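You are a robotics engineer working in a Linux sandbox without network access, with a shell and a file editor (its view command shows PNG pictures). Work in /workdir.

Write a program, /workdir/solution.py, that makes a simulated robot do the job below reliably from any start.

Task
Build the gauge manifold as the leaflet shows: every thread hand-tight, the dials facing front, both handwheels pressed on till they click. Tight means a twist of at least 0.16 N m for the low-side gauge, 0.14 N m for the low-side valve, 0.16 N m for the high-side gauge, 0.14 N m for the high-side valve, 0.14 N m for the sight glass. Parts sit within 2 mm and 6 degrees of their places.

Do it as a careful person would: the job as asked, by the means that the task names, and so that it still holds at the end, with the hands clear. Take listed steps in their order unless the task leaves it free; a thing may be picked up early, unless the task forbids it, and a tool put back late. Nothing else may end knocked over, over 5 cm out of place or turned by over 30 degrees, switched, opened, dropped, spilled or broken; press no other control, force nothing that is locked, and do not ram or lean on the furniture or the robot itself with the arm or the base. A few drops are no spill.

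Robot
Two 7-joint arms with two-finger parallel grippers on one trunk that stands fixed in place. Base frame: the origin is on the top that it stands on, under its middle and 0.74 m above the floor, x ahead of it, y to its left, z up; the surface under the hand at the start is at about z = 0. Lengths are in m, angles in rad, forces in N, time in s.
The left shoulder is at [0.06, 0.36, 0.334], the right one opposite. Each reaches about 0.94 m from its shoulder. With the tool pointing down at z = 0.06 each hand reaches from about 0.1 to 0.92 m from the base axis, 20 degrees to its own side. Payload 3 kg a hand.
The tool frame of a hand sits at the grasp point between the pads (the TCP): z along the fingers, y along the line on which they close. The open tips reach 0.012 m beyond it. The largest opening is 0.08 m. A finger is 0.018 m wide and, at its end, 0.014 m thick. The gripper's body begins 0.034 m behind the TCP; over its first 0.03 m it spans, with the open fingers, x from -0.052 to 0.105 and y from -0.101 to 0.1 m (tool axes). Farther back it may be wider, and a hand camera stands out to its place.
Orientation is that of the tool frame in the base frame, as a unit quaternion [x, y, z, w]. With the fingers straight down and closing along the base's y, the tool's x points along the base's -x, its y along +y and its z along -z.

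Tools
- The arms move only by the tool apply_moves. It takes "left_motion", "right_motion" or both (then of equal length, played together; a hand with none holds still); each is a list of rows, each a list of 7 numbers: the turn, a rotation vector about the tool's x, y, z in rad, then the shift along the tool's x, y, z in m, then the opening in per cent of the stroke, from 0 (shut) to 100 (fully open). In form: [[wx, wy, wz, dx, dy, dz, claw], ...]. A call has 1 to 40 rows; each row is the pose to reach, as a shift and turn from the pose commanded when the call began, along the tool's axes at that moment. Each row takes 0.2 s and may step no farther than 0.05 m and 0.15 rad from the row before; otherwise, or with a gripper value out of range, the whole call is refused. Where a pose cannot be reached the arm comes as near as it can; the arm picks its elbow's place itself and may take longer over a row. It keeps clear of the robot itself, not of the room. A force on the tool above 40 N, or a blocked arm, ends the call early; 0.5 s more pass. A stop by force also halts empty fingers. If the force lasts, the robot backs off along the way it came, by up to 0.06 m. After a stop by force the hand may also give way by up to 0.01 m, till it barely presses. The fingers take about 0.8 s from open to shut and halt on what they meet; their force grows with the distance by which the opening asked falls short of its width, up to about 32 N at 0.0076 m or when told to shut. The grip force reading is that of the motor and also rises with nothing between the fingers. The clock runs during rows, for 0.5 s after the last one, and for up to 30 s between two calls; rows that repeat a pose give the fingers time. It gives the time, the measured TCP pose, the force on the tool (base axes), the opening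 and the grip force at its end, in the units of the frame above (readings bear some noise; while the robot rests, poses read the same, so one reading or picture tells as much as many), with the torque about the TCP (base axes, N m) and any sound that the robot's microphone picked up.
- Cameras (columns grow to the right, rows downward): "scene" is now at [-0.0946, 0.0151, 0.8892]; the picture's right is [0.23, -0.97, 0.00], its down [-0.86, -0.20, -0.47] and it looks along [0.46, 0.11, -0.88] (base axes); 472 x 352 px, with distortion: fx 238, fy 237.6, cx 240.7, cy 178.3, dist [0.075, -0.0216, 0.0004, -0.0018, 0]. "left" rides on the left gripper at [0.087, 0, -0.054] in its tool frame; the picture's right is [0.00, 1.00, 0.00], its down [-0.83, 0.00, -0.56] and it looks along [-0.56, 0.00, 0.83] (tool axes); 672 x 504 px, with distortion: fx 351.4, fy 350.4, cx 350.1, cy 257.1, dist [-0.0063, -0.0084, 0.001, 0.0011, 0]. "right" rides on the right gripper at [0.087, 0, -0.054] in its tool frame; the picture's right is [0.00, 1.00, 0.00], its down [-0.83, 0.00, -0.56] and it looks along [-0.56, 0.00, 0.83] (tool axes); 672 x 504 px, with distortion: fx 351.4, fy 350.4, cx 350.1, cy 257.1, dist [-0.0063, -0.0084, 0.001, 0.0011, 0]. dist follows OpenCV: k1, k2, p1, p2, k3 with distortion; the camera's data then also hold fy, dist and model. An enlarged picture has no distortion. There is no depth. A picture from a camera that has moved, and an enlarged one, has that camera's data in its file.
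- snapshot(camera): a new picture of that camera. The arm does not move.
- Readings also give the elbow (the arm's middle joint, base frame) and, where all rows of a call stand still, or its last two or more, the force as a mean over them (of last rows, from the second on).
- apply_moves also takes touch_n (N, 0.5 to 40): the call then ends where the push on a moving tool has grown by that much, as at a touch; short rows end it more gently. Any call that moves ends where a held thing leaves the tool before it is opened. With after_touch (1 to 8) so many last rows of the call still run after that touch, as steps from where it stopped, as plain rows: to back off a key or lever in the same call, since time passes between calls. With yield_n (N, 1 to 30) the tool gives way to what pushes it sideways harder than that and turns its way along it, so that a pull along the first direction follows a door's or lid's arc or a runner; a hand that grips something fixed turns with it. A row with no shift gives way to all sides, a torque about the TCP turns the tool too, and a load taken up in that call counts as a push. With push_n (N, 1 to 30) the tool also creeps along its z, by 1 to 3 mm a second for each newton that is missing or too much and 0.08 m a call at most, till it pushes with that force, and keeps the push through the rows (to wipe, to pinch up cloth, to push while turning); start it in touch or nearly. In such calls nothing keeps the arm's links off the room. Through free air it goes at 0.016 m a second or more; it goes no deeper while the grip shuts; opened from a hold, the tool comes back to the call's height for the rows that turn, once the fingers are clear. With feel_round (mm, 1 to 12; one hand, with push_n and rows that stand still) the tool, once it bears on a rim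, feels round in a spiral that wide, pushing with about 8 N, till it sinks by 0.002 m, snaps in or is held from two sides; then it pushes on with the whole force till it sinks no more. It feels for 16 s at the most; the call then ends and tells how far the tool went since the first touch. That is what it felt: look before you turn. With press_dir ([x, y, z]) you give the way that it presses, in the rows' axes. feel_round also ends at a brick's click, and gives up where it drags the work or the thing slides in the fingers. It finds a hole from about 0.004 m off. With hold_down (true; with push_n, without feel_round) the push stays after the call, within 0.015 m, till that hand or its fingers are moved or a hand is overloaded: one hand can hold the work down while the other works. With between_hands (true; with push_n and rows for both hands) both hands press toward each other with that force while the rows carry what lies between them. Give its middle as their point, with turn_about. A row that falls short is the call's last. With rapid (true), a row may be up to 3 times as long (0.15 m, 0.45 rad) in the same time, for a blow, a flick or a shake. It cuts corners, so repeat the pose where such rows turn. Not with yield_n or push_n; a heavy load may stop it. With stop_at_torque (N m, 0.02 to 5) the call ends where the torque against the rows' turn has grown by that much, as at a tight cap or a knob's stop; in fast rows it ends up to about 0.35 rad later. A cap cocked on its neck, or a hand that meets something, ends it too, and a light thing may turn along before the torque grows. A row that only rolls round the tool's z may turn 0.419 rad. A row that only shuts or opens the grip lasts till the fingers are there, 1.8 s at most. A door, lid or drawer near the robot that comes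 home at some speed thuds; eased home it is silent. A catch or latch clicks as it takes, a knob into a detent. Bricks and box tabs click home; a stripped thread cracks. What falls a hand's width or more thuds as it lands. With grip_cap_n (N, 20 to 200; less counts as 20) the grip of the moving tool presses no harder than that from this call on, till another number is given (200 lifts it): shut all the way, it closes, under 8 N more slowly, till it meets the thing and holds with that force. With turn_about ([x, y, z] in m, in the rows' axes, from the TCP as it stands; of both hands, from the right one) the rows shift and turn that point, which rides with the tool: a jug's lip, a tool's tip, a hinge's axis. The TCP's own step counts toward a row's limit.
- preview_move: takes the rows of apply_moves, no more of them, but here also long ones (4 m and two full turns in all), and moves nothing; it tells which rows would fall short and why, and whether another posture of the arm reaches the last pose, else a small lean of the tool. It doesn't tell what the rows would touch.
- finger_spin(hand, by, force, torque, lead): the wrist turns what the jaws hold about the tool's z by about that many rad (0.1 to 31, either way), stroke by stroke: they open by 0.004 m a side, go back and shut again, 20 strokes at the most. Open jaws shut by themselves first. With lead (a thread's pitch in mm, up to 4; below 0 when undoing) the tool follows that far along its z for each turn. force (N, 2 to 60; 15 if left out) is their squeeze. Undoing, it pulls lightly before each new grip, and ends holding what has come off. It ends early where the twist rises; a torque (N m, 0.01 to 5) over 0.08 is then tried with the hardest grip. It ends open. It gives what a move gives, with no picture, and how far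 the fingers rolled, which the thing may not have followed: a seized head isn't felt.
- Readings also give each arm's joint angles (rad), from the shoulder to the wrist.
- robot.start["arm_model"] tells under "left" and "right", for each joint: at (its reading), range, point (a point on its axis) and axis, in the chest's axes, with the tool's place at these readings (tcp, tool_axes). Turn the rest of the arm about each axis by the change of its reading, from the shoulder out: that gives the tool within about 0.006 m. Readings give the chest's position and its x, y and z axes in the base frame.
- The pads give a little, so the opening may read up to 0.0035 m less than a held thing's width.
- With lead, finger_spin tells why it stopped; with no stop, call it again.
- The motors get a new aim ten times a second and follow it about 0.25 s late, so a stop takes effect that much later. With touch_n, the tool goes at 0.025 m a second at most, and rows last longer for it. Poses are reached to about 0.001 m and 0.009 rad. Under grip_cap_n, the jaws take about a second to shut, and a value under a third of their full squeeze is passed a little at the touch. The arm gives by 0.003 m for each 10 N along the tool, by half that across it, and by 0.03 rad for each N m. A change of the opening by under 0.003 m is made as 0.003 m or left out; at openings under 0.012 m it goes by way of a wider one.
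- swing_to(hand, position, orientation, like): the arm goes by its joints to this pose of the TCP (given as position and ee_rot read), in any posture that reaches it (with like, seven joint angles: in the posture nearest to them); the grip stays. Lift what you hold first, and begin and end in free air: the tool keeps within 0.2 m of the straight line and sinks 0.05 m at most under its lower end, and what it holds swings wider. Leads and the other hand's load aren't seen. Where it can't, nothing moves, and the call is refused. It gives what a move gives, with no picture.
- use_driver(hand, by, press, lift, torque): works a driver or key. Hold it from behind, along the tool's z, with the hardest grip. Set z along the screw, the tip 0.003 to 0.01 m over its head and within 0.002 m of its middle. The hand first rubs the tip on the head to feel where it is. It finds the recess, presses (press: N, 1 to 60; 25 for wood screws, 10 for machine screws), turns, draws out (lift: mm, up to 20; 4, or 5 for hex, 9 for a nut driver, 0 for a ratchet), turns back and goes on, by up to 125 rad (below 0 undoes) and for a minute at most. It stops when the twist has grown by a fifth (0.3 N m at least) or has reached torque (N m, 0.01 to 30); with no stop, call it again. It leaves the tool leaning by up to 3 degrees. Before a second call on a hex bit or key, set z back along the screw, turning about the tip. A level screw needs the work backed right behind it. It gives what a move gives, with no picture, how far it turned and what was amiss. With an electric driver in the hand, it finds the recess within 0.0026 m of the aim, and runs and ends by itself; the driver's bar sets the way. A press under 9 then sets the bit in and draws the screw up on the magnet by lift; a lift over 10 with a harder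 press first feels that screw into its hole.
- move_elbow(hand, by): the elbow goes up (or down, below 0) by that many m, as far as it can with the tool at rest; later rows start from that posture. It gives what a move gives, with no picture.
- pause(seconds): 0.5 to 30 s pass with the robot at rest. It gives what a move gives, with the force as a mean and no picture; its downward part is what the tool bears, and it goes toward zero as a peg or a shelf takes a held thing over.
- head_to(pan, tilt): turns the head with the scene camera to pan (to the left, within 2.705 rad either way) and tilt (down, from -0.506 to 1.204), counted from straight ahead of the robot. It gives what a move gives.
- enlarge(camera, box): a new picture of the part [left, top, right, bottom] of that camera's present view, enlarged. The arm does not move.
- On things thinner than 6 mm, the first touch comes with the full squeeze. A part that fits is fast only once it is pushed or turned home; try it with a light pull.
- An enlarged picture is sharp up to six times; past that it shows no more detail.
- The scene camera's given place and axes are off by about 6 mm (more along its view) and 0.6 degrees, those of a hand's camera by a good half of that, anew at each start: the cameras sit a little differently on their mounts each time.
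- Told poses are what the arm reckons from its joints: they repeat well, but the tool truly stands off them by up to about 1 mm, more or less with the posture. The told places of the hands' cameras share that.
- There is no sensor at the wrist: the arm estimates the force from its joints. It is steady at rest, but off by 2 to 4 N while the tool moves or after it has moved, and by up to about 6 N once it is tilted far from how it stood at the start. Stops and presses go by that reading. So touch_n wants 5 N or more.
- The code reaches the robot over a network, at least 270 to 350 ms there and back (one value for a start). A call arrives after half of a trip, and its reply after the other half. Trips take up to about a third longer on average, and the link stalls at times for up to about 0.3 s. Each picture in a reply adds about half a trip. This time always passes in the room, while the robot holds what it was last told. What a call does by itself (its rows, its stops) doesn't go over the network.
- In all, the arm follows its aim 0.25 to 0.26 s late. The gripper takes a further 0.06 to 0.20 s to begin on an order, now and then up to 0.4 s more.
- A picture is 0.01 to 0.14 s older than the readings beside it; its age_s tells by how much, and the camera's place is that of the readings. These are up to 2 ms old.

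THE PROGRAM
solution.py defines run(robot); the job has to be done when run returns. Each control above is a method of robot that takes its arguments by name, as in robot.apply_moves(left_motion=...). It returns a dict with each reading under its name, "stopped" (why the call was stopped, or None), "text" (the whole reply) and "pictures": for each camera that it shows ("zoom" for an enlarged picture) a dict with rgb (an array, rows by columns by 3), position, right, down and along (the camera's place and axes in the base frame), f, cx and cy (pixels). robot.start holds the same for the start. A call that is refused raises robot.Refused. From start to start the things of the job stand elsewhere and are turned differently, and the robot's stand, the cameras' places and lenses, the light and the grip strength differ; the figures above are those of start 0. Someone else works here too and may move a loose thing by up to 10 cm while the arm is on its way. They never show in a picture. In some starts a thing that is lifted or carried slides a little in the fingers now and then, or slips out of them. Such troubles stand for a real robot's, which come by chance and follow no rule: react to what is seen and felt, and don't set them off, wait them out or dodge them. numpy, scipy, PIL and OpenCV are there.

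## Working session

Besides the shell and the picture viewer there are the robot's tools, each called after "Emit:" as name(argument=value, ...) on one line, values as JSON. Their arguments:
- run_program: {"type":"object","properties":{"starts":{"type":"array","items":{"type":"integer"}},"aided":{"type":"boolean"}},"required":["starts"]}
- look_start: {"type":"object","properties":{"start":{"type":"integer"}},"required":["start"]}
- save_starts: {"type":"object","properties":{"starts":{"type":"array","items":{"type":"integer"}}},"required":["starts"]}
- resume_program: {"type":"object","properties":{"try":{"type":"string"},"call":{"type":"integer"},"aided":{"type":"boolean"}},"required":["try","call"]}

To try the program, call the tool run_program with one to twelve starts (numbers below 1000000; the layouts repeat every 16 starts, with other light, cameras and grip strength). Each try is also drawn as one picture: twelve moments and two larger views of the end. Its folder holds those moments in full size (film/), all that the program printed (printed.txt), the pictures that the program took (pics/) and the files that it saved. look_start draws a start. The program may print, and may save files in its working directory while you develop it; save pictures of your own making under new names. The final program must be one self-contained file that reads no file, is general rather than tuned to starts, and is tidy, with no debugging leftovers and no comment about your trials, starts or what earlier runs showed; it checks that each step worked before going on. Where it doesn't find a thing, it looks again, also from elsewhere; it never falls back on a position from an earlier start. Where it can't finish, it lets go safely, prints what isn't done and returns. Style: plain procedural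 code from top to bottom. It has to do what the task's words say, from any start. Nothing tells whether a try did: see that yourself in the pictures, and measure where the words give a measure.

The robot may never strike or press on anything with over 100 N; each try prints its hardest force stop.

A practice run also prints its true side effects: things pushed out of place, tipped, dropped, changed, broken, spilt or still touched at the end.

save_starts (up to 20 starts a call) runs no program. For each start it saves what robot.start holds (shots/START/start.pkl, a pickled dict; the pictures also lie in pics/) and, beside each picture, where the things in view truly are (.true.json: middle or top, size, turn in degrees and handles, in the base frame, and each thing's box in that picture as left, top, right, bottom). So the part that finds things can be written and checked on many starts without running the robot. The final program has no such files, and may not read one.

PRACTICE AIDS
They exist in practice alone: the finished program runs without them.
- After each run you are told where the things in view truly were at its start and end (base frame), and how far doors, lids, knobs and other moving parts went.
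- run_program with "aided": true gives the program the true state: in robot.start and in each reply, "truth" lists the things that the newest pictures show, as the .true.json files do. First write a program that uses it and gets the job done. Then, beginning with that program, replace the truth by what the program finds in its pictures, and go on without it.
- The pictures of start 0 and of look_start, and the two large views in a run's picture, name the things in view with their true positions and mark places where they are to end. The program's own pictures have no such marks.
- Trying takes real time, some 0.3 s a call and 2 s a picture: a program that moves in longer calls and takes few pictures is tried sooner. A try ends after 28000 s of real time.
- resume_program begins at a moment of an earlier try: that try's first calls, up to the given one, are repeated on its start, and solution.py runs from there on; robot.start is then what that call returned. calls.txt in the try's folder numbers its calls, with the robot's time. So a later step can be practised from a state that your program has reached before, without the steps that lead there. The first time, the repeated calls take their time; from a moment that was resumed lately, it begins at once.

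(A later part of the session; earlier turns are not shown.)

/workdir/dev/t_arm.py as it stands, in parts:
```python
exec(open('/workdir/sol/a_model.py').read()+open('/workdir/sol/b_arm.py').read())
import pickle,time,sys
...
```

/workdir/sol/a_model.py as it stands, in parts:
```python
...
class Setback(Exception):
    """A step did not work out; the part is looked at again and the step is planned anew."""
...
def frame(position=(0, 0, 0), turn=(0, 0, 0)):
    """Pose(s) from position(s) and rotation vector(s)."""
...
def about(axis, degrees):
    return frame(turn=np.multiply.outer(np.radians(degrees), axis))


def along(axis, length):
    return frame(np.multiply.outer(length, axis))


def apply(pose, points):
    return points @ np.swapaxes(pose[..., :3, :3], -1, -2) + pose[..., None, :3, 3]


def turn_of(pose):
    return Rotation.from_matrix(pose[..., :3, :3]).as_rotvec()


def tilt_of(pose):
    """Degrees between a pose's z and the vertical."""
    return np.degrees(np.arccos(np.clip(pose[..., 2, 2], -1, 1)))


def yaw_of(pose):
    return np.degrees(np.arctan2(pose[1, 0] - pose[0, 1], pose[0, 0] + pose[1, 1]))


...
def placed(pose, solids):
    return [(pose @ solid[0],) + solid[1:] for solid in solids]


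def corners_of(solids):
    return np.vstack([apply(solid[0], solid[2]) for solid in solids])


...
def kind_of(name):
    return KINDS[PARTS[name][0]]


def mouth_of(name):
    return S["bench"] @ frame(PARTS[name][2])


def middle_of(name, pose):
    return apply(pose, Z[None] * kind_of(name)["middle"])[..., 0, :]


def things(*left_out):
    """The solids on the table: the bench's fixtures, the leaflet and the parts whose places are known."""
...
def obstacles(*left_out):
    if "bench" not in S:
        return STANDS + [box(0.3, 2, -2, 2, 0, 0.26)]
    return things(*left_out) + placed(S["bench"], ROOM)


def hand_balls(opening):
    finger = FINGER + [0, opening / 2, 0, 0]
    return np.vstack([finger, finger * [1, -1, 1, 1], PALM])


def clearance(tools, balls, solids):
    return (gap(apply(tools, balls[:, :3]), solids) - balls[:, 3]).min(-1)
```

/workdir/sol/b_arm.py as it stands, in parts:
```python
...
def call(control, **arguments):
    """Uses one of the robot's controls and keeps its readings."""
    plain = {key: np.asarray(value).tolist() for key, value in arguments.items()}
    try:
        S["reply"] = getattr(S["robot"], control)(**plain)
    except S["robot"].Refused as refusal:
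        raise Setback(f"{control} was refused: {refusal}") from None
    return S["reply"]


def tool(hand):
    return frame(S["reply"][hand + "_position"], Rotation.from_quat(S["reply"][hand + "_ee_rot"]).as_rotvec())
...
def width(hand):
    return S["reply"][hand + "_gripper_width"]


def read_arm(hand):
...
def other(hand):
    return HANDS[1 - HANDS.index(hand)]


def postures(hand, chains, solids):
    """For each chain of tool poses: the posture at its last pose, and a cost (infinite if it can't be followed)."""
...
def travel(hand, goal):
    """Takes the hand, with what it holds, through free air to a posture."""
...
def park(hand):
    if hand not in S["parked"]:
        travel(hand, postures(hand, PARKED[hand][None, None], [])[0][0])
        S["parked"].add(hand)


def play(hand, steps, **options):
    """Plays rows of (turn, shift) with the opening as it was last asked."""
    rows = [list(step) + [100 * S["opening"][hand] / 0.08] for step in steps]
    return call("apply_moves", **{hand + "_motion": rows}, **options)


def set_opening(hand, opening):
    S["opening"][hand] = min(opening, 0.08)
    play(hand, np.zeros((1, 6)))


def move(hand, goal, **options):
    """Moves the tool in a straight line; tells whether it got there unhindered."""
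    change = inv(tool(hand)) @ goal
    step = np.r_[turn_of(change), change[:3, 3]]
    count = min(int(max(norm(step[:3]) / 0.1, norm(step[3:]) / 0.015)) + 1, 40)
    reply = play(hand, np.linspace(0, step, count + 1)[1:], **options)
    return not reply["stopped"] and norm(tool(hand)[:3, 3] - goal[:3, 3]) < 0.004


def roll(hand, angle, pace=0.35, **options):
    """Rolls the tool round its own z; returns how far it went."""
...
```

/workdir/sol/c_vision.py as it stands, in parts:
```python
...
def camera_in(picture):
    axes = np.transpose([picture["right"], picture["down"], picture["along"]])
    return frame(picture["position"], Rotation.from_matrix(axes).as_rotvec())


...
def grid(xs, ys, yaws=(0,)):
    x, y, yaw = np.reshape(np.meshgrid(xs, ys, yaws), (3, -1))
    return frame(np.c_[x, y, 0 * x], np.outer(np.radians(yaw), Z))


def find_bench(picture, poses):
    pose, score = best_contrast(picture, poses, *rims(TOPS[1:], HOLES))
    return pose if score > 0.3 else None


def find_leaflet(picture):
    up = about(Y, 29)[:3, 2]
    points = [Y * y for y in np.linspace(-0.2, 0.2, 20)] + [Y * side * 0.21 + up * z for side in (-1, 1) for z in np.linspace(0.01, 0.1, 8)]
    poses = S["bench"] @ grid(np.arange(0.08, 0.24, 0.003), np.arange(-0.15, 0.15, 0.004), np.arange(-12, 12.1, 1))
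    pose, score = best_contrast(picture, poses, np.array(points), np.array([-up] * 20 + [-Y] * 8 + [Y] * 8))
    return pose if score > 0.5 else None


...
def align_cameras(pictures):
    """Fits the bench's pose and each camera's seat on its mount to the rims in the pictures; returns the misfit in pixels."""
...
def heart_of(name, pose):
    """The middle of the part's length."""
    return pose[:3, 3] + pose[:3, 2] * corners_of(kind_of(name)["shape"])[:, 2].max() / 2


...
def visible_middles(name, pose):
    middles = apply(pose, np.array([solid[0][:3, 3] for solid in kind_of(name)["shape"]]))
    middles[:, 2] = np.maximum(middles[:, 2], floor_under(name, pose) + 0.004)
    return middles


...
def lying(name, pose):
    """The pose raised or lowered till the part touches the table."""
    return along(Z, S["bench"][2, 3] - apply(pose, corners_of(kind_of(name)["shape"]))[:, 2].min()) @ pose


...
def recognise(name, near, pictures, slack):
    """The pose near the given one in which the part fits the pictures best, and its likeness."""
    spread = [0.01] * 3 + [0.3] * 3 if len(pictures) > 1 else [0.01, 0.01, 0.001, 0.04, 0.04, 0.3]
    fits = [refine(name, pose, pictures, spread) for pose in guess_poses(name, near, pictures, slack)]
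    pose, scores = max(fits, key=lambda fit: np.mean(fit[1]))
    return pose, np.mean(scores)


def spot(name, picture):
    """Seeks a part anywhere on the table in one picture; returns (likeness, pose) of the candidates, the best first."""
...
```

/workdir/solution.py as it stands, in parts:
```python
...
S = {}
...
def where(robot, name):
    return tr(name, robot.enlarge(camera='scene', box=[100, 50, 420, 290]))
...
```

```bash
cd /workdir/sol; cat > d_look.py <<'E'
# ---------------------------------------------------------------- looking for things

def around(point, radius):
    return point + radius * np.vstack([np.eye(3), -np.eye(3)])


def viewpoints(hand, points, distances, *left_out):
    """Postures from which the hand's camera looks at the points: (cost, posture, direction of view), the best first."""
    mount, solids = S["mount"][hand] @ S["fix"][hand], obstacles(*left_out)
    tools = np.array([frame(points.mean(0)) @ about(Z, yaw) @ about(Y, 180 + lean) @ frame(-mount[:3, 3] - distance * mount[:3, 2])
                      for yaw in range(0, 360, 30) for lean in (0, 18) for distance in distances])
    cameras = tools @ mount
    sights = points + np.linspace(0.02, 1, 50)[:, None, None, None] * (cameras[:, None, :3, 3] - points)
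    hidden = (gap(sights, solids).min(0) < 0).mean(1)
    angles, costs = postures(hand, tools[:, None], solids)
    costs += 6 * hidden + 3 * norm(cameras[:, :3, 3] - points.mean(0), axis=1) + S["doubt"] * S["dice"].random(len(costs))
    costs[clearance(tools, hand_balls(0.08), obstacles()) < 0.03] = np.inf
    return [(costs[i], angles[i], cameras[i, :3, 2]) for i in np.argsort(costs) if np.isfinite(costs[i])]


def differing(views, count):
    """The best views that are at least 35 degrees apart."""
    chosen = []
    for view in views:
        if len(chosen) < count and all(view[2] @ taken[2] < np.cos(np.radians(35)) for taken in chosen):
            chosen.append(view)
    return chosen


def pictures_from(hand, views, points=None):
    park(other(hand))
    pictures = []
    for _, posture, _ in views:
        travel(hand, posture)
        pictures.append(photograph(hand, points))
    return pictures


def overview():
    """The work area as the scene camera sees it, with the arms out of the way."""
    for hand in HANDS:
        park(hand)
    return photograph("scene", np.array([(x, y, 0) for x in (0.0, 0.62) for y in (-0.42, 0.56)]), (3, 2))


def set_up():
    """Finds the bench and the leaflet, aligns all three cameras on the bench, and notes where the parts lie."""
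    scene = overview()
    bench = find_bench(scene, grid(np.arange(0.15, 0.5, 0.003), np.arange(-0.25, 0.35, 0.003)))
    if bench is None:
        raise Setback("the manifold is not to be seen")
    S["bench"] = bench
    S["leaflet"] = find_leaflet(scene)
    if S["leaflet"] is None:
        S["leaflet"] = bench @ along(X, 0.15)
    take_stock(scene)
    pictures = []
    for hand in HANDS:
        target = apply(bench, np.array([(0, y, TOP + 0.005) for y in (-0.1, 0, 0.1)]))
        views = differing(viewpoints(hand, target, [0.25]), 3) + viewpoints(hand, target, [0.36])[:1]
        pictures += pictures_from(hand, views)
    if align_cameras(pictures + [scene]) > 0.7:
        raise Setback("the cameras could not be aligned on the manifold")
    leaflet = find_leaflet(scene)
    if leaflet is not None:
        S["leaflet"] = leaflet
    S["at"].clear()
    take_stock(scene)


def take_stock(picture):
    """Notes where the picture shows the loose parts, the large ones first."""
    for name in sorted(PARTS, key=lambda name: ("gauge", "wheel", "valve", "glass").index(PARTS[name][0])):
        if name not in S["views"]:
            found = spot(name, picture)
            if found and found[0][0] > 0.55:
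                S["at"][name] = found[0][1]


def look_closely(name, near):
    """Measures a part's pose from two sides; tells whether it is there."""
    heart, size = heart_of(name, near), kind_of(name)["size"]
    points = visible_middles(name, near) + 0.003 * Z
    offers = [(hand, differing(viewpoints(hand, points, [0.2 + size / 3, 0.33], name), 2)) for hand in HANDS]
    hand, views = min(offers, key=lambda offer: sum(view[0] for view in offer[1]) + 50 * (2 - len(offer[1])) + (offer[0] in S["parked"]))
    if not views:
        return False
    pictures = pictures_from(hand, views, around(heart, size / 2 + 0.025))
    pose, score = recognise(name, near, pictures, 0.02)
    pose, scores = refine(name, pose, pictures, [0.005] * 3 + [0.15] * 3)
    if min(scores) < 0.5 or np.mean(scores) < 0.75:
        return False
    S["at"][name], S["views"][name] = pose, pictures
    return True


def search_pictures():
    """The overview first, then the work area piece by piece through the hands' cameras."""
    yield overview()
    for x, y in ((0.08, 0), (0.05, 0.28), (0.05, -0.25), (-0.13, 0.15), (-0.13, -0.2), (0.2, 0.42), (0.24, -0.26)):
        target = apply(S["bench"], np.array([(x, y, 0.02)]))
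        offers = [(view, hand) for hand in HANDS for view in viewpoints(hand, target, [0.33, 0.42])[:1]]
        if offers:
            view, hand = min(offers, key=lambda offer: offer[0][0])
            yield pictures_from(hand, [view])[0]


def locate(name):
    """Makes sure of a part's pose, and searches for it if it is not where it was last seen."""
    if name in S["views"] or name in S["at"] and look_closely(name, S["at"][name]):
        return
    S["at"].pop(name, None)
    for picture in search_pictures():
        if picture["camera"] == "scene":
            take_stock(picture)
        for score, pose in spot(name, picture)[:2]:
            if score > 0.4:
                S["at"][name] = pose
                if look_closely(name, pose):
                    return
        S["at"].pop(name, None)
    raise Setback("it is not to be found")


def glance(hand, name, pose, spread, axes=np.eye(3)):
    """One picture of a part from where the hand is: the part's pose, its likeness and the picture."""
    picture = photograph(hand, around(heart_of(name, pose), kind_of(name)["size"] / 2 + 0.012))
    spins = (0, 20, -20) if PARTS[name][0] == "valve" else (0,)
    pose, scores = max((refine(name, pose @ about(Z, spin), [picture], spread, axes) for spin in spins), key=lambda fit: fit[1][0])
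    return pose, scores[0], picture


def stands_in(name, mouth):
    """Whether the part stands in that hole, or on that stem."""
    pose = inv(mouth) @ S["at"][name]
    return tilt_of(pose) < 14 and norm(pose[:2, 3]) < 0.004 and -0.015 < pose[2, 3] < -0.002


def confirm(hand, name, pose):
    """Checks that a part which was just let go is where it was put."""
    S["at"][name] = pose
    S["views"].pop(name, None)
    seen, score, picture = glance(hand, name, pose, [0.0007, 0.0007, 0.004, 0.05, 0.05, 0.2])
    if score > 0.75 and norm(seen[:2, 3] - pose[:2, 3]) < 0.003:
        S["at"][name], S["views"][name] = seen, [picture]
    locate(name)


E
cat > e_plan.py <<'E'
# ---------------------------------------------------------------- choosing grips and places

HOVER = along(Z, -0.06)
LIFT = along(Z, 0.07)
ABOVE = along(Z, 0.04)


def make_grips(kind):
    """Tool poses in the part's frame, each with the width between the pads, the opening to come with, and a cost."""
    tilts, rows = range(-180, 180, 10), []
    if kind == "gauge":
        for slant, spin, tilt, back in itertools.product((-50, -35, -20, 0, 20, 35, 50), (0, 180), tilts, (0.004, 0.007, 0.012, 0.017)):
            if back < 0.008 + 0.0095 * abs(np.sin(np.radians(tilt))):
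                rows += [(slant, spin, tilt, back, 0.063, opening, 0.4 + abs(slant) / 50 + 100 * max(back - 0.007, 0) + 80 * (0.08 - opening))
                         for opening in (0.08, 0.072)]
        rows += [(0, spin, tilt, back, 0.026, 0.044, 0) for spin in (90, 270) for tilt in tilts for back in (0.012, 0.02)]
    else:
        across = {"glass": 0.028, "valve": 0.024, "wheel": 0.037}[kind]
        for spin, tilt, back in itertools.product(range(0, 360, 30 if kind == "valve" else 15), tilts, (0.004, 0.0075)):
            rows += [(0, spin, tilt, back, across, across + play, 20 * back + 80 * (0.015 - play)) for play in (0.015, 0.008)]
    slant, spin, tilt, back, across, opening, cost = np.transpose(rows)
    poses = along(Z, KINDS[kind]["middle"]) @ about(X, slant) @ about(Z, spin) @ about(Y, 180 + tilt) @ along(Z, -back)
    free = np.isfinite(crowding(poses, opening, KINDS[kind]["shape"]) + crowding(poses, across + 0.005, KINDS[kind]["shape"]))
    return dict(pose=poses[free], across=across[free], opening=opening[free], cost=cost[free])


def crowding(tools, openings, solids, least=0.0008):
    """A cost for the hand's nearness to the solids; infinite where it would come closer than the least gap."""
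    costs = np.zeros(len(tools))
    for opening in np.unique(openings):
        balls, these = hand_balls(opening), openings == opening
        gaps = gap(apply(tools[these], balls[:, :3]), solids) - balls[:, 3]
        fingers, palm = gaps[:, :2 * len(FINGER)].min(1), gaps[:, 2 * len(FINGER):].min(1)
        costs[these] = np.where(gaps.min(1) < least, np.inf, 120 * np.maximum(0.006 - fingers, 0) + 120 * np.maximum(0.012 - palm, 0))
    return costs


def way_cost(tools, openings, solids, rise):
    """The cost of bringing the hand to each pose along its fingers, and of its rising from there."""
    room = placed(S["bench"], ROOM)
    costs = crowding(tools, openings, solids) + 0.3 * crowding(tools, openings, room)
    for poses, least in ((tools @ along(Z, -0.025), 0.002), (rise @ tools, 0.004), (tools @ HOVER, 0.008)):
        live = np.isfinite(costs)
        costs[live] += 0.5 * crowding(poses[live], openings[live], solids + room, least)
    return costs


def lean_cost(downward, most=72):
    lean = np.degrees(np.arccos(np.clip(downward, -1, 1)))
    return np.where(lean > most, np.inf, 0.6 * (lean / 45) ** 2)


def cheapest(costs, count):
    order = np.argsort(costs, axis=None)[:count]
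    return np.unravel_index(order[np.isfinite(costs.ravel()[order])], costs.shape)


def levelled(name, pose):
    """The pose of a round part that is not upright, turned about its own axis till its y is level."""
    if PARTS[name][0] == "gauge" or abs(pose[2, 2]) > 0.95:
        return pose
    return pose @ about(Z, np.degrees(np.arctan2(-pose[2, 1], -pose[2, 0])))


def plan(name, start, places):
    """The best hand, grip and place to take a part from the start pose to; None if there is none.

    Without a start, the part is in the hand already.
    """
    solids, held, goals = things(name), S["held"], places["poses"]
    grips = S["grips"][PARTS[name][0]] if start is not None else {key: np.array([value]) for key, value in held["grip"].items()}
    costs = grips["cost"][:, None] + places["costs"] + lean_cost(-grips["pose"][:, :3, 2] @ goals[:, 2, :3].T, places["lean"])
    costs += S["doubt"] * (S["dice"].random(len(costs))[:, None] + S["dice"].random(len(goals)))
    loose = [solid for part, pose in S["at"].items() if part != name and part not in S["done"] for solid in placed(pose, kind_of(part)["shape"])]
    costs[:, gap(apply(goals, corners_of(kind_of(name)["shape"])), loose).min(1) < 0.002] = np.inf
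    if start is not None:
        picks = levelled(name, start) @ grips["pose"]
        costs += lean_cost(-picks[:, 2, 2])[:, None]
        live = np.isfinite(costs).any(1)
        costs[live] += way_cost(picks[live], grips["opening"][live], solids, LIFT)[:, None]
    order = cheapest(costs.min(1), 200)[0]
    solids_for_arm, jobs = obstacles(), []
    for some in np.split(order, range(40, len(order), 40)):
        for hand in (HANDS if start is not None else [held["hand"]]) if len(some) else ():
            total, pick_postures = costs[some] + 0.5 * (hand in S["parked"]) + S["doubt"] * S["dice"].random(), None
            if start is not None:
                pick_postures, extra = postures(hand, np.stack([picks[some], LIFT @ picks[some], picks[some] @ HOVER], 1), solids_for_arm)
                total += extra[:, None]
            g, p = cheapest(total, 1200)
            ends = goals[p] @ grips["pose"][some[g]]
            total = total[g, p] + way_cost(ends, grips["opening"][some[g]], solids, ABOVE)
            best = cheapest(total, 100)[0]
            if len(best):
                put_postures, extra = postures(hand, np.stack([ends[best], ends[best] @ HOVER, ABOVE @ ends[best]], 1), solids_for_arm)
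                i = np.argmin(total[best] + extra)
                jobs.append(dict(cost=total[best[i]] + extra[i], hand=hand, place=p[best[i]], goal=goals[p[best[i]]], put=put_postures[i],
                                 pick=None if start is None else pick_postures[g[best[i]]], depth=places["depth"],
                                 grip={key: value[some[g[best[i]]]] for key, value in grips.items()}))
        if any(np.isfinite(job["cost"]) for job in jobs):
            return min(jobs, key=lambda job: job["cost"])
    return None


def places_in(name, mouths, yaws, lean=72):
    """The part's poses part way into these holes."""
    depth = min(kind_of(name)["sink"], 0.006)
    poses = np.array([mouth @ frame(-depth * Z, np.radians(yaw) * Z) for mouth in mouths for yaw in yaws])
    return dict(poses=poses, costs=np.zeros(len(poses)), lean=lean, depth=depth)


def places_on_table(name):
    """The part's poses on free patches of the table, the roomiest and handiest at the least cost."""
    kind = kind_of(name)
    points = (S["bench"] @ grid(np.arange(-0.22, 0.13, 0.015), np.arange(-0.3, 0.5, 0.015)))[:, :3, 3]
    room = np.minimum(gap(points + 0.01 * Z, things(name)) - kind["size"] / 2, points[:, 0] - 0.12)
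    patches = []
    for i in np.argsort(-np.minimum(room, 0.06) + 0.1 * norm(points - S["bench"][:3, 3], axis=1)):
        if room[i] > 0.008 and len(patches) < 10 and all(norm(points[i] - points[j]) > 0.06 for j in patches):
            patches.append(i)
    poses, costs = [], []
    for i, yaw, (rank, rest) in itertools.product(patches, range(0, 360, 30), enumerate(kind["rests"][:2])):
        pose = about(Z, yaw) @ rest
        poses.append(lying(name, frame(points[i] - heart_of(name, pose)) @ pose))
        costs.append(2 * rank + 20 * max(0.06 - room[i], 0))
    return dict(poses=np.array(poses), costs=np.array(costs), lean=72, depth=None)


def plan_over(name, height, opening, sweeps):
    """A hand, a posture and a tool pose straight over the part's place from which the tool can roll by one of the sweeps."""
    tools = S["bench"] @ frame(PARTS[name][2][:2] + (height,)) @ about(Y, 180) @ about(Z, np.arange(0, 360, 15))
    crowd = way_cost(tools, np.full(len(tools), opening), things(name), ABOVE)
    offers = []
    for rank, sweep in enumerate(sweeps):
        costs = np.max([np.roll(crowd, -k) for k in range(sweep // 15 + 1)], 0) + 0.4 * rank
        chains = np.stack([tools @ about(Z, sweep * share) for share in (0.5, 1, 0.5, 0)] + [tools @ HOVER], 1)
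        for hand in HANDS:
            angles, extra = postures(hand, chains, obstacles(name))
            total = costs + extra + 0.5 * (hand in S["parked"]) + S["doubt"] * S["dice"].random(len(costs))
            offers.append((total.min(), hand, angles[total.argmin()], tools[total.argmin()], np.radians(sweep)))
    best = min(offers, key=lambda offer: offer[0])
    if not np.isfinite(best[0]):
        raise Setback("no hand can get over its place")
    return best[1:]


E
cat > f_task.py <<'E'
# ---------------------------------------------------------------- handling the parts

def holds(hand, across):
    return across - 0.007 < width(hand) < across + 0.004


def pick_up(name, job):
    hand, grip = job["hand"], job["grip"]
    park(other(hand))
    set_opening(hand, grip["opening"])
    travel(hand, job["pick"])
    before = S["at"][name]
    picture = photograph(hand, around(heart_of(name, before), kind_of(name)["size"] / 2 + 0.012))
    pose, scores = refine(name, before, [picture] + S["views"][name], [0.002] * 3 + [0.05] * 3)
    if scores[0] < 0.72:
        raise Setback("it is no longer where it was")
    goal = frame(middle_of(name, pose) - middle_of(name, before)) @ levelled(name, before) @ grip["pose"]
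    if not move(hand, goal, touch_n=8):
        raise Setback("the hand met something on its way to it")
    set_opening(hand, 0)
    if not holds(hand, grip["across"]):
        S["opening"][hand] = grip["opening"]
        raise Setback("the fingers did not close on it as they should")
    in_hand = inv(tool(hand)) @ goal @ inv(grip["pose"])
    in_hand = along(Y, -middle_of(name, in_hand)[1]) @ in_hand
    S["held"] = dict(name=name, hand=hand, pose=in_hand, grip=grip)
    del S["at"][name], S["views"][name]
    if not move(hand, along(Z, 0.02) @ goal, touch_n=15) or not move(hand, LIFT @ goal):
        raise Setback("it could not be lifted")
    check_hold()


def check_hold():
    held = S["held"]
    if not holds(held["hand"], held["grip"]["across"]):
        raise Setback("it slipped out of the fingers")


def measure_hold():
    """Finds how the part sits in the fingers now."""
    held = S["held"]
    check_hold()
    hand = tool(held["hand"])
    pose, score, _ = glance(held["hand"], held["name"], hand @ held["pose"], [0.0015, 0.0003, 0.002, 0.01, 0.08, 0.01], hand[:3, :3])
    if score > 0.7:
        held["pose"] = inv(hand) @ pose
        held["grip"] = dict(held["grip"], pose=inv(held["pose"]))
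    return score > 0.7


def tool_for(goal):
    """The tool pose that brings the held part to the goal; a round part may have any turn about its axis."""
    held = S["held"]
    if PARTS[held["name"]][0] != "gauge":
        goal = goal @ about(Z, yaw_of(inv(goal) @ tool(held["hand"]) @ held["pose"]))
    return goal @ inv(held["pose"])


def lower_into(goal, depth):
    """Lowers the held part into its hole, feeling round for it if it bears on the rim."""
    held = S["held"]
    hand, sink, end = held["hand"], kind_of(held["name"])["sink"], tool_for(goal)
    mouth = goal[2, 3] + depth
    move(hand, along(Z, depth + 0.004) @ end, touch_n=8)
    move(hand, along(Z, depth - sink - 0.001) @ end, touch_n=6)
    check_hold()
    if mouth - (tool(hand) @ held["pose"])[2, 3] < 0.45 * sink:
        play(hand, np.zeros((10, 6)), push_n=8, feel_round=4, press_dir=-tool(hand)[2, :3])
        check_hold()
    return mouth - (tool(hand) @ held["pose"])[2, 3] > 0.45 * sink


def put_down(job):
    """Takes the held part to its place, lets go and backs away; returns the part's pose."""
    held, hand, goal = S["held"], job["hand"], job["goal"]
    travel(hand, job["put"])
    if job["depth"] is None:
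        measure_hold()
        move(hand, along(Z, -0.002) @ tool_for(goal), touch_n=6)
    else:
        for _ in range(3):
            if not measure_hold():
                raise Setback("it sits badly in the fingers")
            if clearance(along(Z, 0.002) @ tool_for(goal), hand_balls(held["grip"]["opening"]), obstacles()) < 0:
                raise Setback("it has shifted too far in the fingers")
            if lower_into(goal, job["depth"]):
                break
            move(hand, ABOVE @ tool(hand))
        else:
            raise Setback("it would not go in")
    pose = tool(hand) @ held["pose"]
    if job["depth"] is not None:
        pose = goal @ frame((job["depth"] - kind_of(held["name"])["sink"]) * Z, np.radians(yaw_of(inv(goal) @ pose)) * Z)
    set_opening(hand, held["grip"]["opening"])
    S["held"], S["at"][held["name"]], S["turned"][held["name"]] = None, pose, 0
    move(hand, tool(hand) @ HOVER)
    return pose


def make_way(name, places):
    """Moves a part that can't be taken straight to its place to a handier spot, or else moves a neighbour away."""
    start, spots = S["at"][name], places_on_table(name)
    for _ in range(6):
        job = plan(name, start, spots)
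        if job is None:
            break
        if tilt_of(job["goal"]) < tilt_of(start) - 25 or plan(name, job["goal"], places):
            pick_up(name, job)
            put_down(job)
            return
        alike = (norm(spots["poses"][:, :3, 3] - job["goal"][:3, 3], axis=1) < 0.06) & (spots["poses"][:, :3, 2] @ job["goal"][:3, 2] > 0.7)
        spots["costs"][alike] = np.inf
    ends = np.vstack([heart_of(name, start), places["poses"][:, :3, 3]])
    distances = {part: norm(heart_of(part, pose) - ends, axis=1).min() for part, pose in S["at"].items() if part != name and part not in S["done"]}
    for part in sorted(distances, key=distances.get):
        pose = S["at"].pop(part)
        helps = distances[part] < 0.18 and (plan(name, start, places) or plan(name, start, spots))
        S["at"][part] = pose
        if helps:
            locate(part)
            job = plan(part, S["at"][part], places_on_table(part))
            if job:
                pick_up(part, job)
                put_down(job)
                return
    raise Setback("no grip was found for it")


def bring(name, mouths, yaws=range(0, 360, 15), lean=72):
    """Stands the part in one of these holes."""
    for _ in range(5):
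        locate(name)
        if any(stands_in(name, mouth) for mouth in mouths):
            return
        places = places_in(name, mouths, yaws, lean)
        job = plan(name, S["at"][name], places)
        if job is None:
            make_way(name, places)
        else:
            pick_up(name, job)
            confirm(job["hand"], name, put_down(job))
    raise Setback("it did not stay in its hole")


def come_over(name, height, opening, sweeps):
    """Brings a hand straight over the part's place; returns the hand, the tool's pose at that height and its sweep."""
    hand, posture, goal, sweep = plan_over(name, height, opening, sweeps)
    park(other(hand))
    set_opening(hand, opening)
    travel(hand, posture)
    return hand, goal, sweep


def screw_in(name):
    """Turns a part that stands in its hole clockwise, stroke by stroke, till it is tight."""
    kind = PARTS[name][0]
    height, opening, across, sweeps, period = {"glass": (0.0605, 0.042, 0.028, (180, 120, 60), PI / 3),
                                               "valve": (0.062, 0.038, 0.024, (180, 120, 60), PI / 3),
                                               "gauge": (0.117, 0.08, 0.026, (180,), PI)}[kind]
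    hand, goal, sweep = come_over(name, height, opening, sweeps)
    if not move(hand, goal, touch_n=8):
        raise Setback("the hand met something on its way down")
    move(hand, goal)
    flats = 0 if kind == "glass" else np.radians(yaw_of(inv(goal) @ S["at"][name] @ about(Y, 180)) + 90)
    at, tight, full = 0, False, 2 * PI * kind_of(name)["turns"]
    while not tight and S["turned"][name] < full + 2 * PI:
        at += roll(hand, (flats + 0.15) % period - 0.15 - at)
        set_opening(hand, 0)
        if not holds(hand, across):
            S["opening"][hand] = opening
            raise Setback("the fingers did not close on it as they should")
        left, start = full - S["turned"][name], at
        if kind != "gauge" and left < 1.9:
            before = tool(hand)
            tight = "torque asked" in str(call("finger_spin", hand=hand, by=PI / 3, force=25, torque=0.22, lead=1)["stopped"])
            at += np.radians(yaw_of(inv(before) @ tool(hand)))
            S["turned"][name] += PI / 3
        else:
            brisk = min(sweep - at, left - (0.6 if kind == "gauge" else 1.5))
            if brisk > 0.05:
                at += roll(hand, brisk, stop_at_torque=0.5)
            if kind == "gauge" and sweep - at > 0.05 and left - (at - start) < 0.7:
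                at += roll(hand, min(sweep - at, 1.1), 0.03, stop_at_torque=0.3)
                tight = "torque" in str(S["reply"]["stopped"]) and left - (at - start) < 0.1
            S["turned"][name] += at - start
        flats = at
        set_opening(hand, opening)
    pose = mouth_of(name) @ along(Z, kind_of(name)["seat"] - TOP)
    pose = pose @ about(Z, yaw_of(inv(pose) @ tool(hand) @ about(Y, 180)) + 90)
    if kind == "gauge" and abs(yaw_of(pose)) > 90:
        pose = pose @ about(Z, 180)
    move(hand, tool(hand) @ HOVER)
    confirm(hand, name, pose)
    if not tight:
        raise Setback("it did not get tight")


def press_on(name):
    """Presses a handwheel that sits on its stem home with the fingertips."""
    top = kind_of(name)["seat"] + 0.016 + 0.012
    hand, goal, _ = come_over(name, top + 0.002, 0, (0,))
    move(hand, along(Z, -0.004) @ goal, touch_n=6)
    if not S["clicked"]:
        play(hand, np.zeros((15, 6)), push_n=30)
    move(hand, goal @ HOVER)
    confirm(hand, name, mouth_of(name) @ along(Z, kind_of(name)["seat"] - STEM_TOP))
    if not S["clicked"]:
        raise Setback("it did not click")


def rack(name):
    """Stands a gauge in one of the racks, out of the way and ready to be taken from above."""
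    bring(name, [S["bench"] @ frame(mouth) for mouth in GAUGE_RACKS])


def install(name):
    """Puts one part in its place, fastens it and checks how it sits."""
    kind, mouth = PARTS[name][0], mouth_of(name)
    locate(name)
    if not stands_in(name, mouth):
        if kind == "gauge":
            rack(name)
        S["clicked"] = False
        bring(name, [mouth], *{"gauge": ([0], 12), "wheel": (range(0, 360, 15), 50)}.get(kind, ()))
    S["turned"].setdefault(name, 0)
    press_on(name) if kind == "wheel" else screw_in(name)
    pose = inv(S["bench"]) @ S["at"][name]
    if not stands_in(name, mouth) or abs(pose[2, 3] - kind_of(name)["seat"]) > 0.002 or kind == "gauge" and abs(yaw_of(pose)) > 6:
        raise Setback("it does not sit as it should")
    S["done"].add(name)


def recover():
    """After a setback: backs the hands away from whatever they are near, and sets down what one of them holds."""
    held = S["held"]
    if held and width(held["hand"]) < 0.004:
        S["held"] = held = None
    for hand in set(HANDS) - S["parked"]:
        if not held:
            set_opening(hand, max(S["opening"][hand], 0.036))
        if clearance(tool(hand), hand_balls(width(hand)), obstacles()) < 0.025:
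            move(hand, ABOVE @ tool(hand) if held else tool(hand) @ HOVER, touch_n=15)
    if held:
        held["grip"] = dict(held["grip"], across=width(held["hand"]), opening=min(width(held["hand"]) + 0.016, 0.08))
        job = plan(held["name"], None, places_on_table(held["name"]))
        if job is None:
            raise Setback("there is nowhere to set it down")
        put_down(job)


def persist(step, *names, tries=8):
    """Tries a step till it works out; tells whether it did."""
    for attempt in range(tries):
        S["doubt"] = 0.4 * attempt
        try:
            if attempt:
                recover()
            step(*names)
            return True
        except Setback as setback:
            print(*names, "-", setback)
            for name in names:
                S["views"].pop(name, None)
    return False


def run(robot):
    start = robot.start
    S.clear()
    S.update(robot=robot, reply=start, lens=start["pictures"], at={}, views={}, turned={}, done=set(), parked=set(),
             held=None, clicked=False, doubt=0, dice=np.random.default_rng(0), opening=dict.fromkeys(HANDS, 0.08))
    S["arm"] = {hand: read_arm(hand) for hand in HANDS}
    S["mount"] = {hand: inv(tool(hand)) @ camera_in(S["lens"][hand]) for hand in HANDS}
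    S["fix"] = dict.fromkeys(S["lens"], np.eye(4))
    S["grips"] = {kind: make_grips(kind) for kind in KINDS}

    if persist(set_up, tries=3):
        for name in PARTS:
            if PARTS[name][0] == "gauge":
                persist(rack, name, tries=3)
        for name in PARTS:
            if not persist(install, name):
                break
    persist(recover, tries=2)
    for hand in HANDS:
        persist(park, hand, tries=2)
    missing = [name for name in PARTS if name not in S["done"]]
    print("Not done: " + ", ".join(missing) if missing else "The gauge manifold is built.")
E
python - <<'E'
s=open('b_arm.py').read()
s=s.replace('''    return S["reply"]


def tool(''','''    S["clicked"] |= any("heard" in line and ("snap" in line or "click" in line) for line in S["reply"]["text"].splitlines())
    return S["reply"]


def tool(''')
s=s.replace('''tells whether it got there unhindered."""''','''tells whether it got there."""''')
s=s.replace('''    reply = play(hand, np.linspace(0, step, count + 1)[1:], **options)
    return not reply["stopped"] and norm(tool(hand)[:3, 3] - goal[:3, 3]) < 0.004''','''    play(hand, np.linspace(0, step, count + 1)[1:], **options)
    miss = inv(goal) @ tool(hand)
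    return norm(miss[:3, 3]) < 0.003 and norm(turn_of(miss)) < 0.05''')
open('b_arm.py','w').write(s)
E
cat > ../dev/hooks.py <<'E'


# ======== development hooks ========
import pickle as _pk, time as _tm, sys as _sys
np.set_printoptions(precision=4, suppress=True, linewidth=170)
_D = dict(n=0, pics=0, truth={}, cpu=0)
def _log(*a): print(f"[{S['reply']['time_s']:.0f}s #{_D['n']}]", *a)
_call = call
def call(control, **k):
    _D['n'] += 1
    try: r = _call(control, **k)
    except Setback: _D['n'] -= 1; raise
    for t in r.get('truth') or []: _D['truth'][t['name']] = t
    heard = [l for l in r['text'].splitlines() if 'heard' in l]
    if r['stopped'] or heard or 'feel_round' in k:
        h = k.get('hand') or ('left' if 'left_motion' in k else 'right')
        _log('  stop', control, {a: b for a, b in k.items() if a in ('touch_n', 'push_n', 'feel_round', 'stop_at_torque')}, str(r['stopped']).split(':')[-1][:60], heard, 'z', r[h+'_position'][2], 'w', r[h+'_gripper_width'], 'F', r[h+'_wrist_force'])
    return r
_photo = photograph
def photograph(*a, **k):
    p = _photo(*a, **k); _D['pics'] += 1; p['id'] = _D['pics']; p['truth'] = dict(_D['truth'])
    st = {k: S.get(k) for k in ('bench', 'leaflet', 'at', 'fix', 'held', 'done', 'mount')}
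    _pk.dump(dict({k: v for k, v in p.items() if k != 'hues'}, state=st, tools={h: tool(h) for h in HANDS}), open(f"p{_D['pics']:03d}.pkl", 'wb'))
    return p
def _err(name, pose):
    t = _D['truth'].get(name); s = f"at {heart_of(name, pose)} tilt {tilt_of(pose):.0f}"
    return s + (f" ERR {((heart_of(name, pose) - t['centre'])*1000).round(1)} ttilt {t['tilt']} tyaw {t['yaw']}" if t else '') + f" yaw {yaw_of(pose):.0f}"
def _wrap(fn, say):
    def w(*a, **k):
        t = _tm.process_time(); r = fn(*a, **k); m = say(r, *a)
        if m is not None: _log(fn.__name__, m, f'cpu {_tm.process_time()-t:.1f}')
        return r
    globals()[fn.__name__] = w
_wrap(align_cameras, lambda r, p: f"misfit {r:.2f} bench {S['bench'][:3,3]} yaw {yaw_of(S['bench']):.2f} " + ' '.join(f"{c} {(np.r_[f[:3,3], turn_of(f)]*1000).round(1)}" for c, f in S['fix'].items()))
_wrap(find_leaflet, lambda r, p: 'None' if r is None else f"{r[:3,3]} {yaw_of(r):.1f}")
_wrap(take_stock, lambda r, p: f"p{p['id']}" + ''.join(f"\n      {n} {_err(n, q)}" for n, q in S['at'].items() if n not in S['views']))
_wrap(look_closely, lambda r, n, near: f"{n} {r} p{_D['pics']} scores {np.round(_D['sc'],2)} " + _err(n, _D['po']))
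_wrap(glance, lambda r, h, n, *a: f"{n} p{_D['pics']} {r[1]:.2f} " + _err(n, r[0]) + f" moved {((heart_of(n, r[0])-heart_of(n, a[0]))*1000).round(1)}")
_wrap(plan, lambda r, n, s, p: f"{n} None" if r is None else f"{n} {r['hand']} cost {r['cost']:.1f} lean {180-tilt_of((levelled(n,s) if s is not None else r['goal']) @ r['grip']['pose']):.0f}/{180-tilt_of(r['goal'] @ r['grip']['pose']):.0f} across {r['grip']['across']} open {r['grip']['opening']:.3f} gc {r['grip']['cost']:.1f} goal {r['goal'][:3,3]}")
_wrap(plan_over, lambda r, n, *a: f"{n} {r[0]} sweep {np.degrees(r[3]):.0f}")
_wrap(pick_up, lambda r, n, j: f"{n} p{_D['pics']} scores {np.round(_D['sc'],2)} w {width(j['hand'])}")
_wrap(lower_into, lambda r, g, d: f"{r} depth {g[2,3]+d-(tool(S['held']['hand']) @ S['held']['pose'])[2,3]:.4f} off {(((tool(S['held']['hand']) @ S['held']['pose'])[:2,3]-g[:2,3])*1000).round(1)}")
_wrap(screw_in, lambda r, n: f"{n} turned {S['turned'][n]/2/PI:.2f}")
_wrap(install, lambda r, n: f"{n} DONE")
_refine = refine
def refine(*a, **k):
    r = _refine(*a, **k); _D['po'], _D['sc'] = r; return r
E
cat > ../dev/build.sh <<'E'
#!/bin/bash
cd /workdir; cat sol/[a-f]_*.py > solution.py
if [ "$1" != final ]; then cat dev/hooks.py >> solution.py; for f in "$@"; do cat dev/$f >> solution.py; done; fi
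python -c "import ast;ast.parse(open('solution.py').read())"; wc -l solution.py
E
chmod +x ../dev/build.sh; ../dev/build.sh; cd ..; python - <<'E'
exec(open('/workdir/solution.py').read())
import time
for k in KINDS:
    t=time.time();g=make_grips(k);print(k,len(g['pose']),time.time()-t)
E
```

```text
1376 solution.py
glass 3456 0.06102490425109863
valve 1728 0.01524496078491211
wheel 3456 0.025574445724487305
gauge 2644 0.03695225715637207
```

Emit:
run_program(starts=[2], aided=true)

```text
start 2: the program crashed; ended at 8 s after 8 calls; force stops 0; side effects: none; picture: runs/019_start2/film.png
truly, at the start (base frame, m): sight glass middle [0.432, -0.032, 0.011], turned 29.0 degrees; low-side valve middle [0.18, 0.143, 0.011], turned -13.0 degrees; high-side valve middle [0.253, 0.087, 0.011], turned -124.0 degrees; low-side handwheel middle [0.175, 0.057, 0.008], turned 66.0 degrees; high-side handwheel middle [0.261, -0.004, 0.008], turned -40.0 degrees; low-side gauge middle [0.452, 0.194, 0.013], turned 169.0 degrees; high-side gauge middle [0.41, -0.125, 0.052], turned -90.0 degrees; leaflet middle [0.612, 0.015, 0.133], turned -88.0 degrees; blue coupling middle [0.352, -0.362, 0.008], turned -173.0 degrees; green coupling middle [0.307, -0.277, 0.008], turned -173.0 degrees; hose chart middle [0.639, -0.55, 0.133], turned -90.0 degrees; red coupling middle [0.262, -0.342, 0.008], turned -173.0 degrees; yellow coupling middle [0.217, -0.232, 0.008], turned -173.0 degrees
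truly, at the end (base frame, m): sight glass middle [0.432, -0.032, 0.011], turned 29.0 degrees; low-side valve middle [0.18, 0.143, 0.011], turned -13.0 degrees; high-side valve middle [0.253, 0.087, 0.011], turned -124.0 degrees; low-side handwheel middle [0.175, 0.057, 0.008], turned 66.0 degrees; high-side handwheel middle [0.261, -0.004, 0.008], turned -40.0 degrees; low-side gauge middle [0.452, 0.194, 0.013], turned 169.0 degrees; high-side gauge middle [0.41, -0.125, 0.052], turned -90.0 degrees
Traceback (most recent call last):
  File "solution.py", line 1318, in run
    if persist(set_up, tries=3):
       ~~~~~~~^^^^^^^^^^^^^^^^^
  File "solution.py", line 1299, in persist
    step(*names)
    ~~~~^^^^^^^^
  File "solution.py", line 796, in set_up
    scene = overview()
  File "solution.py", line 791, in overview
    return photograph("scene", np.array([(x, y, 0) for x in (0.0, 0.62) for y in (-0.42, 0.56)]), (3, 2))
  File "solution.py", line 1352, in photograph
    _pk.dump(dict({k: v for k, v in p.items() if k != 'hues'}, state=st, tools={h: tool(h) for h in HANDS}), open(f"p{_D['pics']:03d}.pkl", 'wb'))
                                                                                   ~~~~^^^
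  File "solution.py", line 236, in tool
    return frame(S["reply"][hand + "_position"], Rotation.from_quat(S["reply"][hand + "_ee_rot"]).as_rotvec())
                 ~~~~~~~~~~^^^^^^^^^^^^^^^^^^^^
KeyError: 'left_position'
```

```bash
cd /workdir; wc -l sol/* dev/hooks.py; python - <<'E'
s=open('sol/b_arm.py').read()
s=s.replace('''        S["reply"] = getattr(S["robot"], control)(**plain)
''','''        reply = getattr(S["robot"], control)(**plain)
''').replace('''    S["clicked"] |= any("heard" in line and ("snap" in line or "click" in line) for line in S["reply"]["text"].splitlines())
    return S["reply"]
''','''    S["reply"] = {**S["reply"], **reply}
    S["clicked"] |= any("heard" in line and ("snap" in line or "click" in line) for line in reply["text"].splitlines())
    return reply
''')
open('sol/b_arm.py','w').write(s)
s=open('dev/hooks.py').read()
s=s.replace("if r['stopped'] or heard","if r.get('stopped') or heard")
open('dev/hooks.py','w').write(s)
E
dev/build.sh
```

```text
  221 sol/a_model.py
  194 sol/b_arm.py
  333 sol/c_vision.py
  148 sol/d_look.py
  145 sol/e_plan.py
  288 sol/f_task.py
   47 dev/hooks.py
 1376 total
1377 solution.py
```

Emit:
run_program(starts=[2], aided=true)

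```text
start 2: the program ran to its end; ended at 1233 s after 657 calls; force stops 0; side effects: none; picture: runs/020_start2/film.png
truly, at the start (base frame, m): sight glass middle [0.432, -0.032, 0.011], turned 29.0 degrees; low-side valve middle [0.18, 0.143, 0.011], turned -13.0 degrees; high-side valve middle [0.253, 0.087, 0.011], turned -124.0 degrees; low-side handwheel middle [0.175, 0.057, 0.008], turned 66.0 degrees; high-side handwheel middle [0.261, -0.004, 0.008], turned -40.0 degrees; low-side gauge middle [0.452, 0.194, 0.013], turned 169.0 degrees; high-side gauge middle [0.41, -0.125, 0.052], turned -90.0 degrees; leaflet middle [0.612, 0.015, 0.133], turned -88.0 degrees; blue coupling middle [0.352, -0.362, 0.008], turned -173.0 degrees; green coupling middle [0.307, -0.277, 0.008], turned -173.0 degrees; hose chart middle [0.639, -0.55, 0.133], turned -90.0 degrees; red coupling middle [0.262, -0.342, 0.008], turned -173.0 degrees; yellow coupling middle [0.217, -0.232, 0.008], turned -173.0 degrees
truly, at the end (base frame, m): sight glass middle [0.355, 0.07, 0.048], turned -72.0 degrees; low-side valve middle [0.355, 0.188, 0.056], turned -39.0 degrees; low-side handwheel middle [0.355, 0.188, 0.074], turned 106.0 degrees; high-side handwheel middle [0.355, -0.048, 0.074], turned 91.0 degrees; low-side gauge middle [0.355, 0.122, 0.082], turned -90.0 degrees; high-side gauge middle [0.355, 0.018, 0.082], turned -90.0 degrees
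24 0.1248] tilt 1 ERR [ 0.5  0.4 -1.2] ttilt 0 tyaw -90.0 yaw 1 moved [-0.  -0.1 -1. ] cpu 0.1
[1038s #558]   stop apply_moves {'touch_n': 6}  the force on the tool changed by as much as was asked; the  [] z 0.1256 w 0.0259 F [-0.2, -0.7, 2.2]
[1043s #559]   stop apply_moves {'push_n': 8, 'feel_round': 4}  it sank and bears again, or is held from two sides; the com [] z 0.119 w 0.0259 F [-0.5, -0.6, 0.0]
[1043s #559] lower_into True depth 0.0076 off [0.4 2. ] cpu 0.0
[1046s #562] glance low-side gauge p92 0.99 at [0.3544 0.122  0.0848] tilt 0 ERR [-0.6  0.  -0.2] ttilt 0 tyaw -90.0 yaw 2 moved [0.  0.  0.3] cpu 0.1
[1046s #562] plan_over low-side gauge right sweep 180 cpu 0.1
[1117s #594]   stop apply_moves {'stop_at_torque': 0.3}  the torque grew by the amount asked; the commanded pose is  [] z 0.1161 w 0.0259 F [0.7, -1.8, -0.6]
[1120s #597] glance low-side gauge p93 0.99 at [0.3544 0.122  0.0817] tilt 0 ERR [-0.6  0.  -0.3] ttilt 0 tyaw -90.0 yaw 2 moved [0.  0.  0.3] cpu 0.1
[1120s #597] screw_in low-side gauge turned 3.01 cpu 0.3
[1120s #597] install low-side gauge DONE cpu 0.8
[1120s #597] plan high-side gauge right cost 0.2 lean 10/10 across 0.026 open 0.044 gc 0.0 goal [0.3555 0.018  0.0394] cpu 0.3
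[1133s #604] pick_up high-side gauge p94 scores [0.99 0.94 0.92] w 0.0259 cpu 0.2
[1136s #607] glance high-side gauge p95 0.98 at [0.3558 0.0181 0.1256] tilt 0 ERR [ 0.8  1.1 -1.4] ttilt 1 tyaw -89.0 yaw 1 moved [ 0.  -0.1 -0.2] cpu 0.1
[1140s #609]   stop apply_moves {'touch_n': 6}  the force on the tool changed by as much as was asked; the  [] z 0.1182 w 0.0259 F [0.8, -0.1, -0.2]
[1140s #609] lower_into True depth 0.0077 off [ 0.  -0.3] cpu 0.0
[1144s #612] glance high-side gauge p96 0.99 at [0.3554 0.018  0.0846] tilt 0 ERR [ 0.4  0.  -0.4] ttilt 0 tyaw -90.0 yaw 0 moved [-0.   0.   0.1] cpu 0.1
[1144s #612] plan_over high-side gauge right sweep 180 cpu 0.1
[1216s #644]   stop apply_moves {'stop_at_torque': 0.3}  the torque grew by the amount asked; the commanded pose is  [] z 0.1156 w 0.0259 F [-0.1, -0.8, -1.0]
[1224s #648]   stop apply_moves {'stop_at_torque': 0.3}  the torque grew by the amount asked; the commanded pose is  [] z 0.1155 w 0.0259 F [0.4, -0.6, -0.2]
[1227s #651] glance high-side gauge p97 0.99 at [0.3555 0.018  0.082 ] tilt 0 ERR [0.5 0.  0. ] ttilt 0 tyaw -90.0 yaw 0 moved [0.  0.1 0.6] cpu 0.1
[1227s #651] screw_in high-side gauge turned 3.00 cpu 0.3
[1227s #651] install high-side gauge DONE cpu 0.9
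The gauge manifold is built.
```

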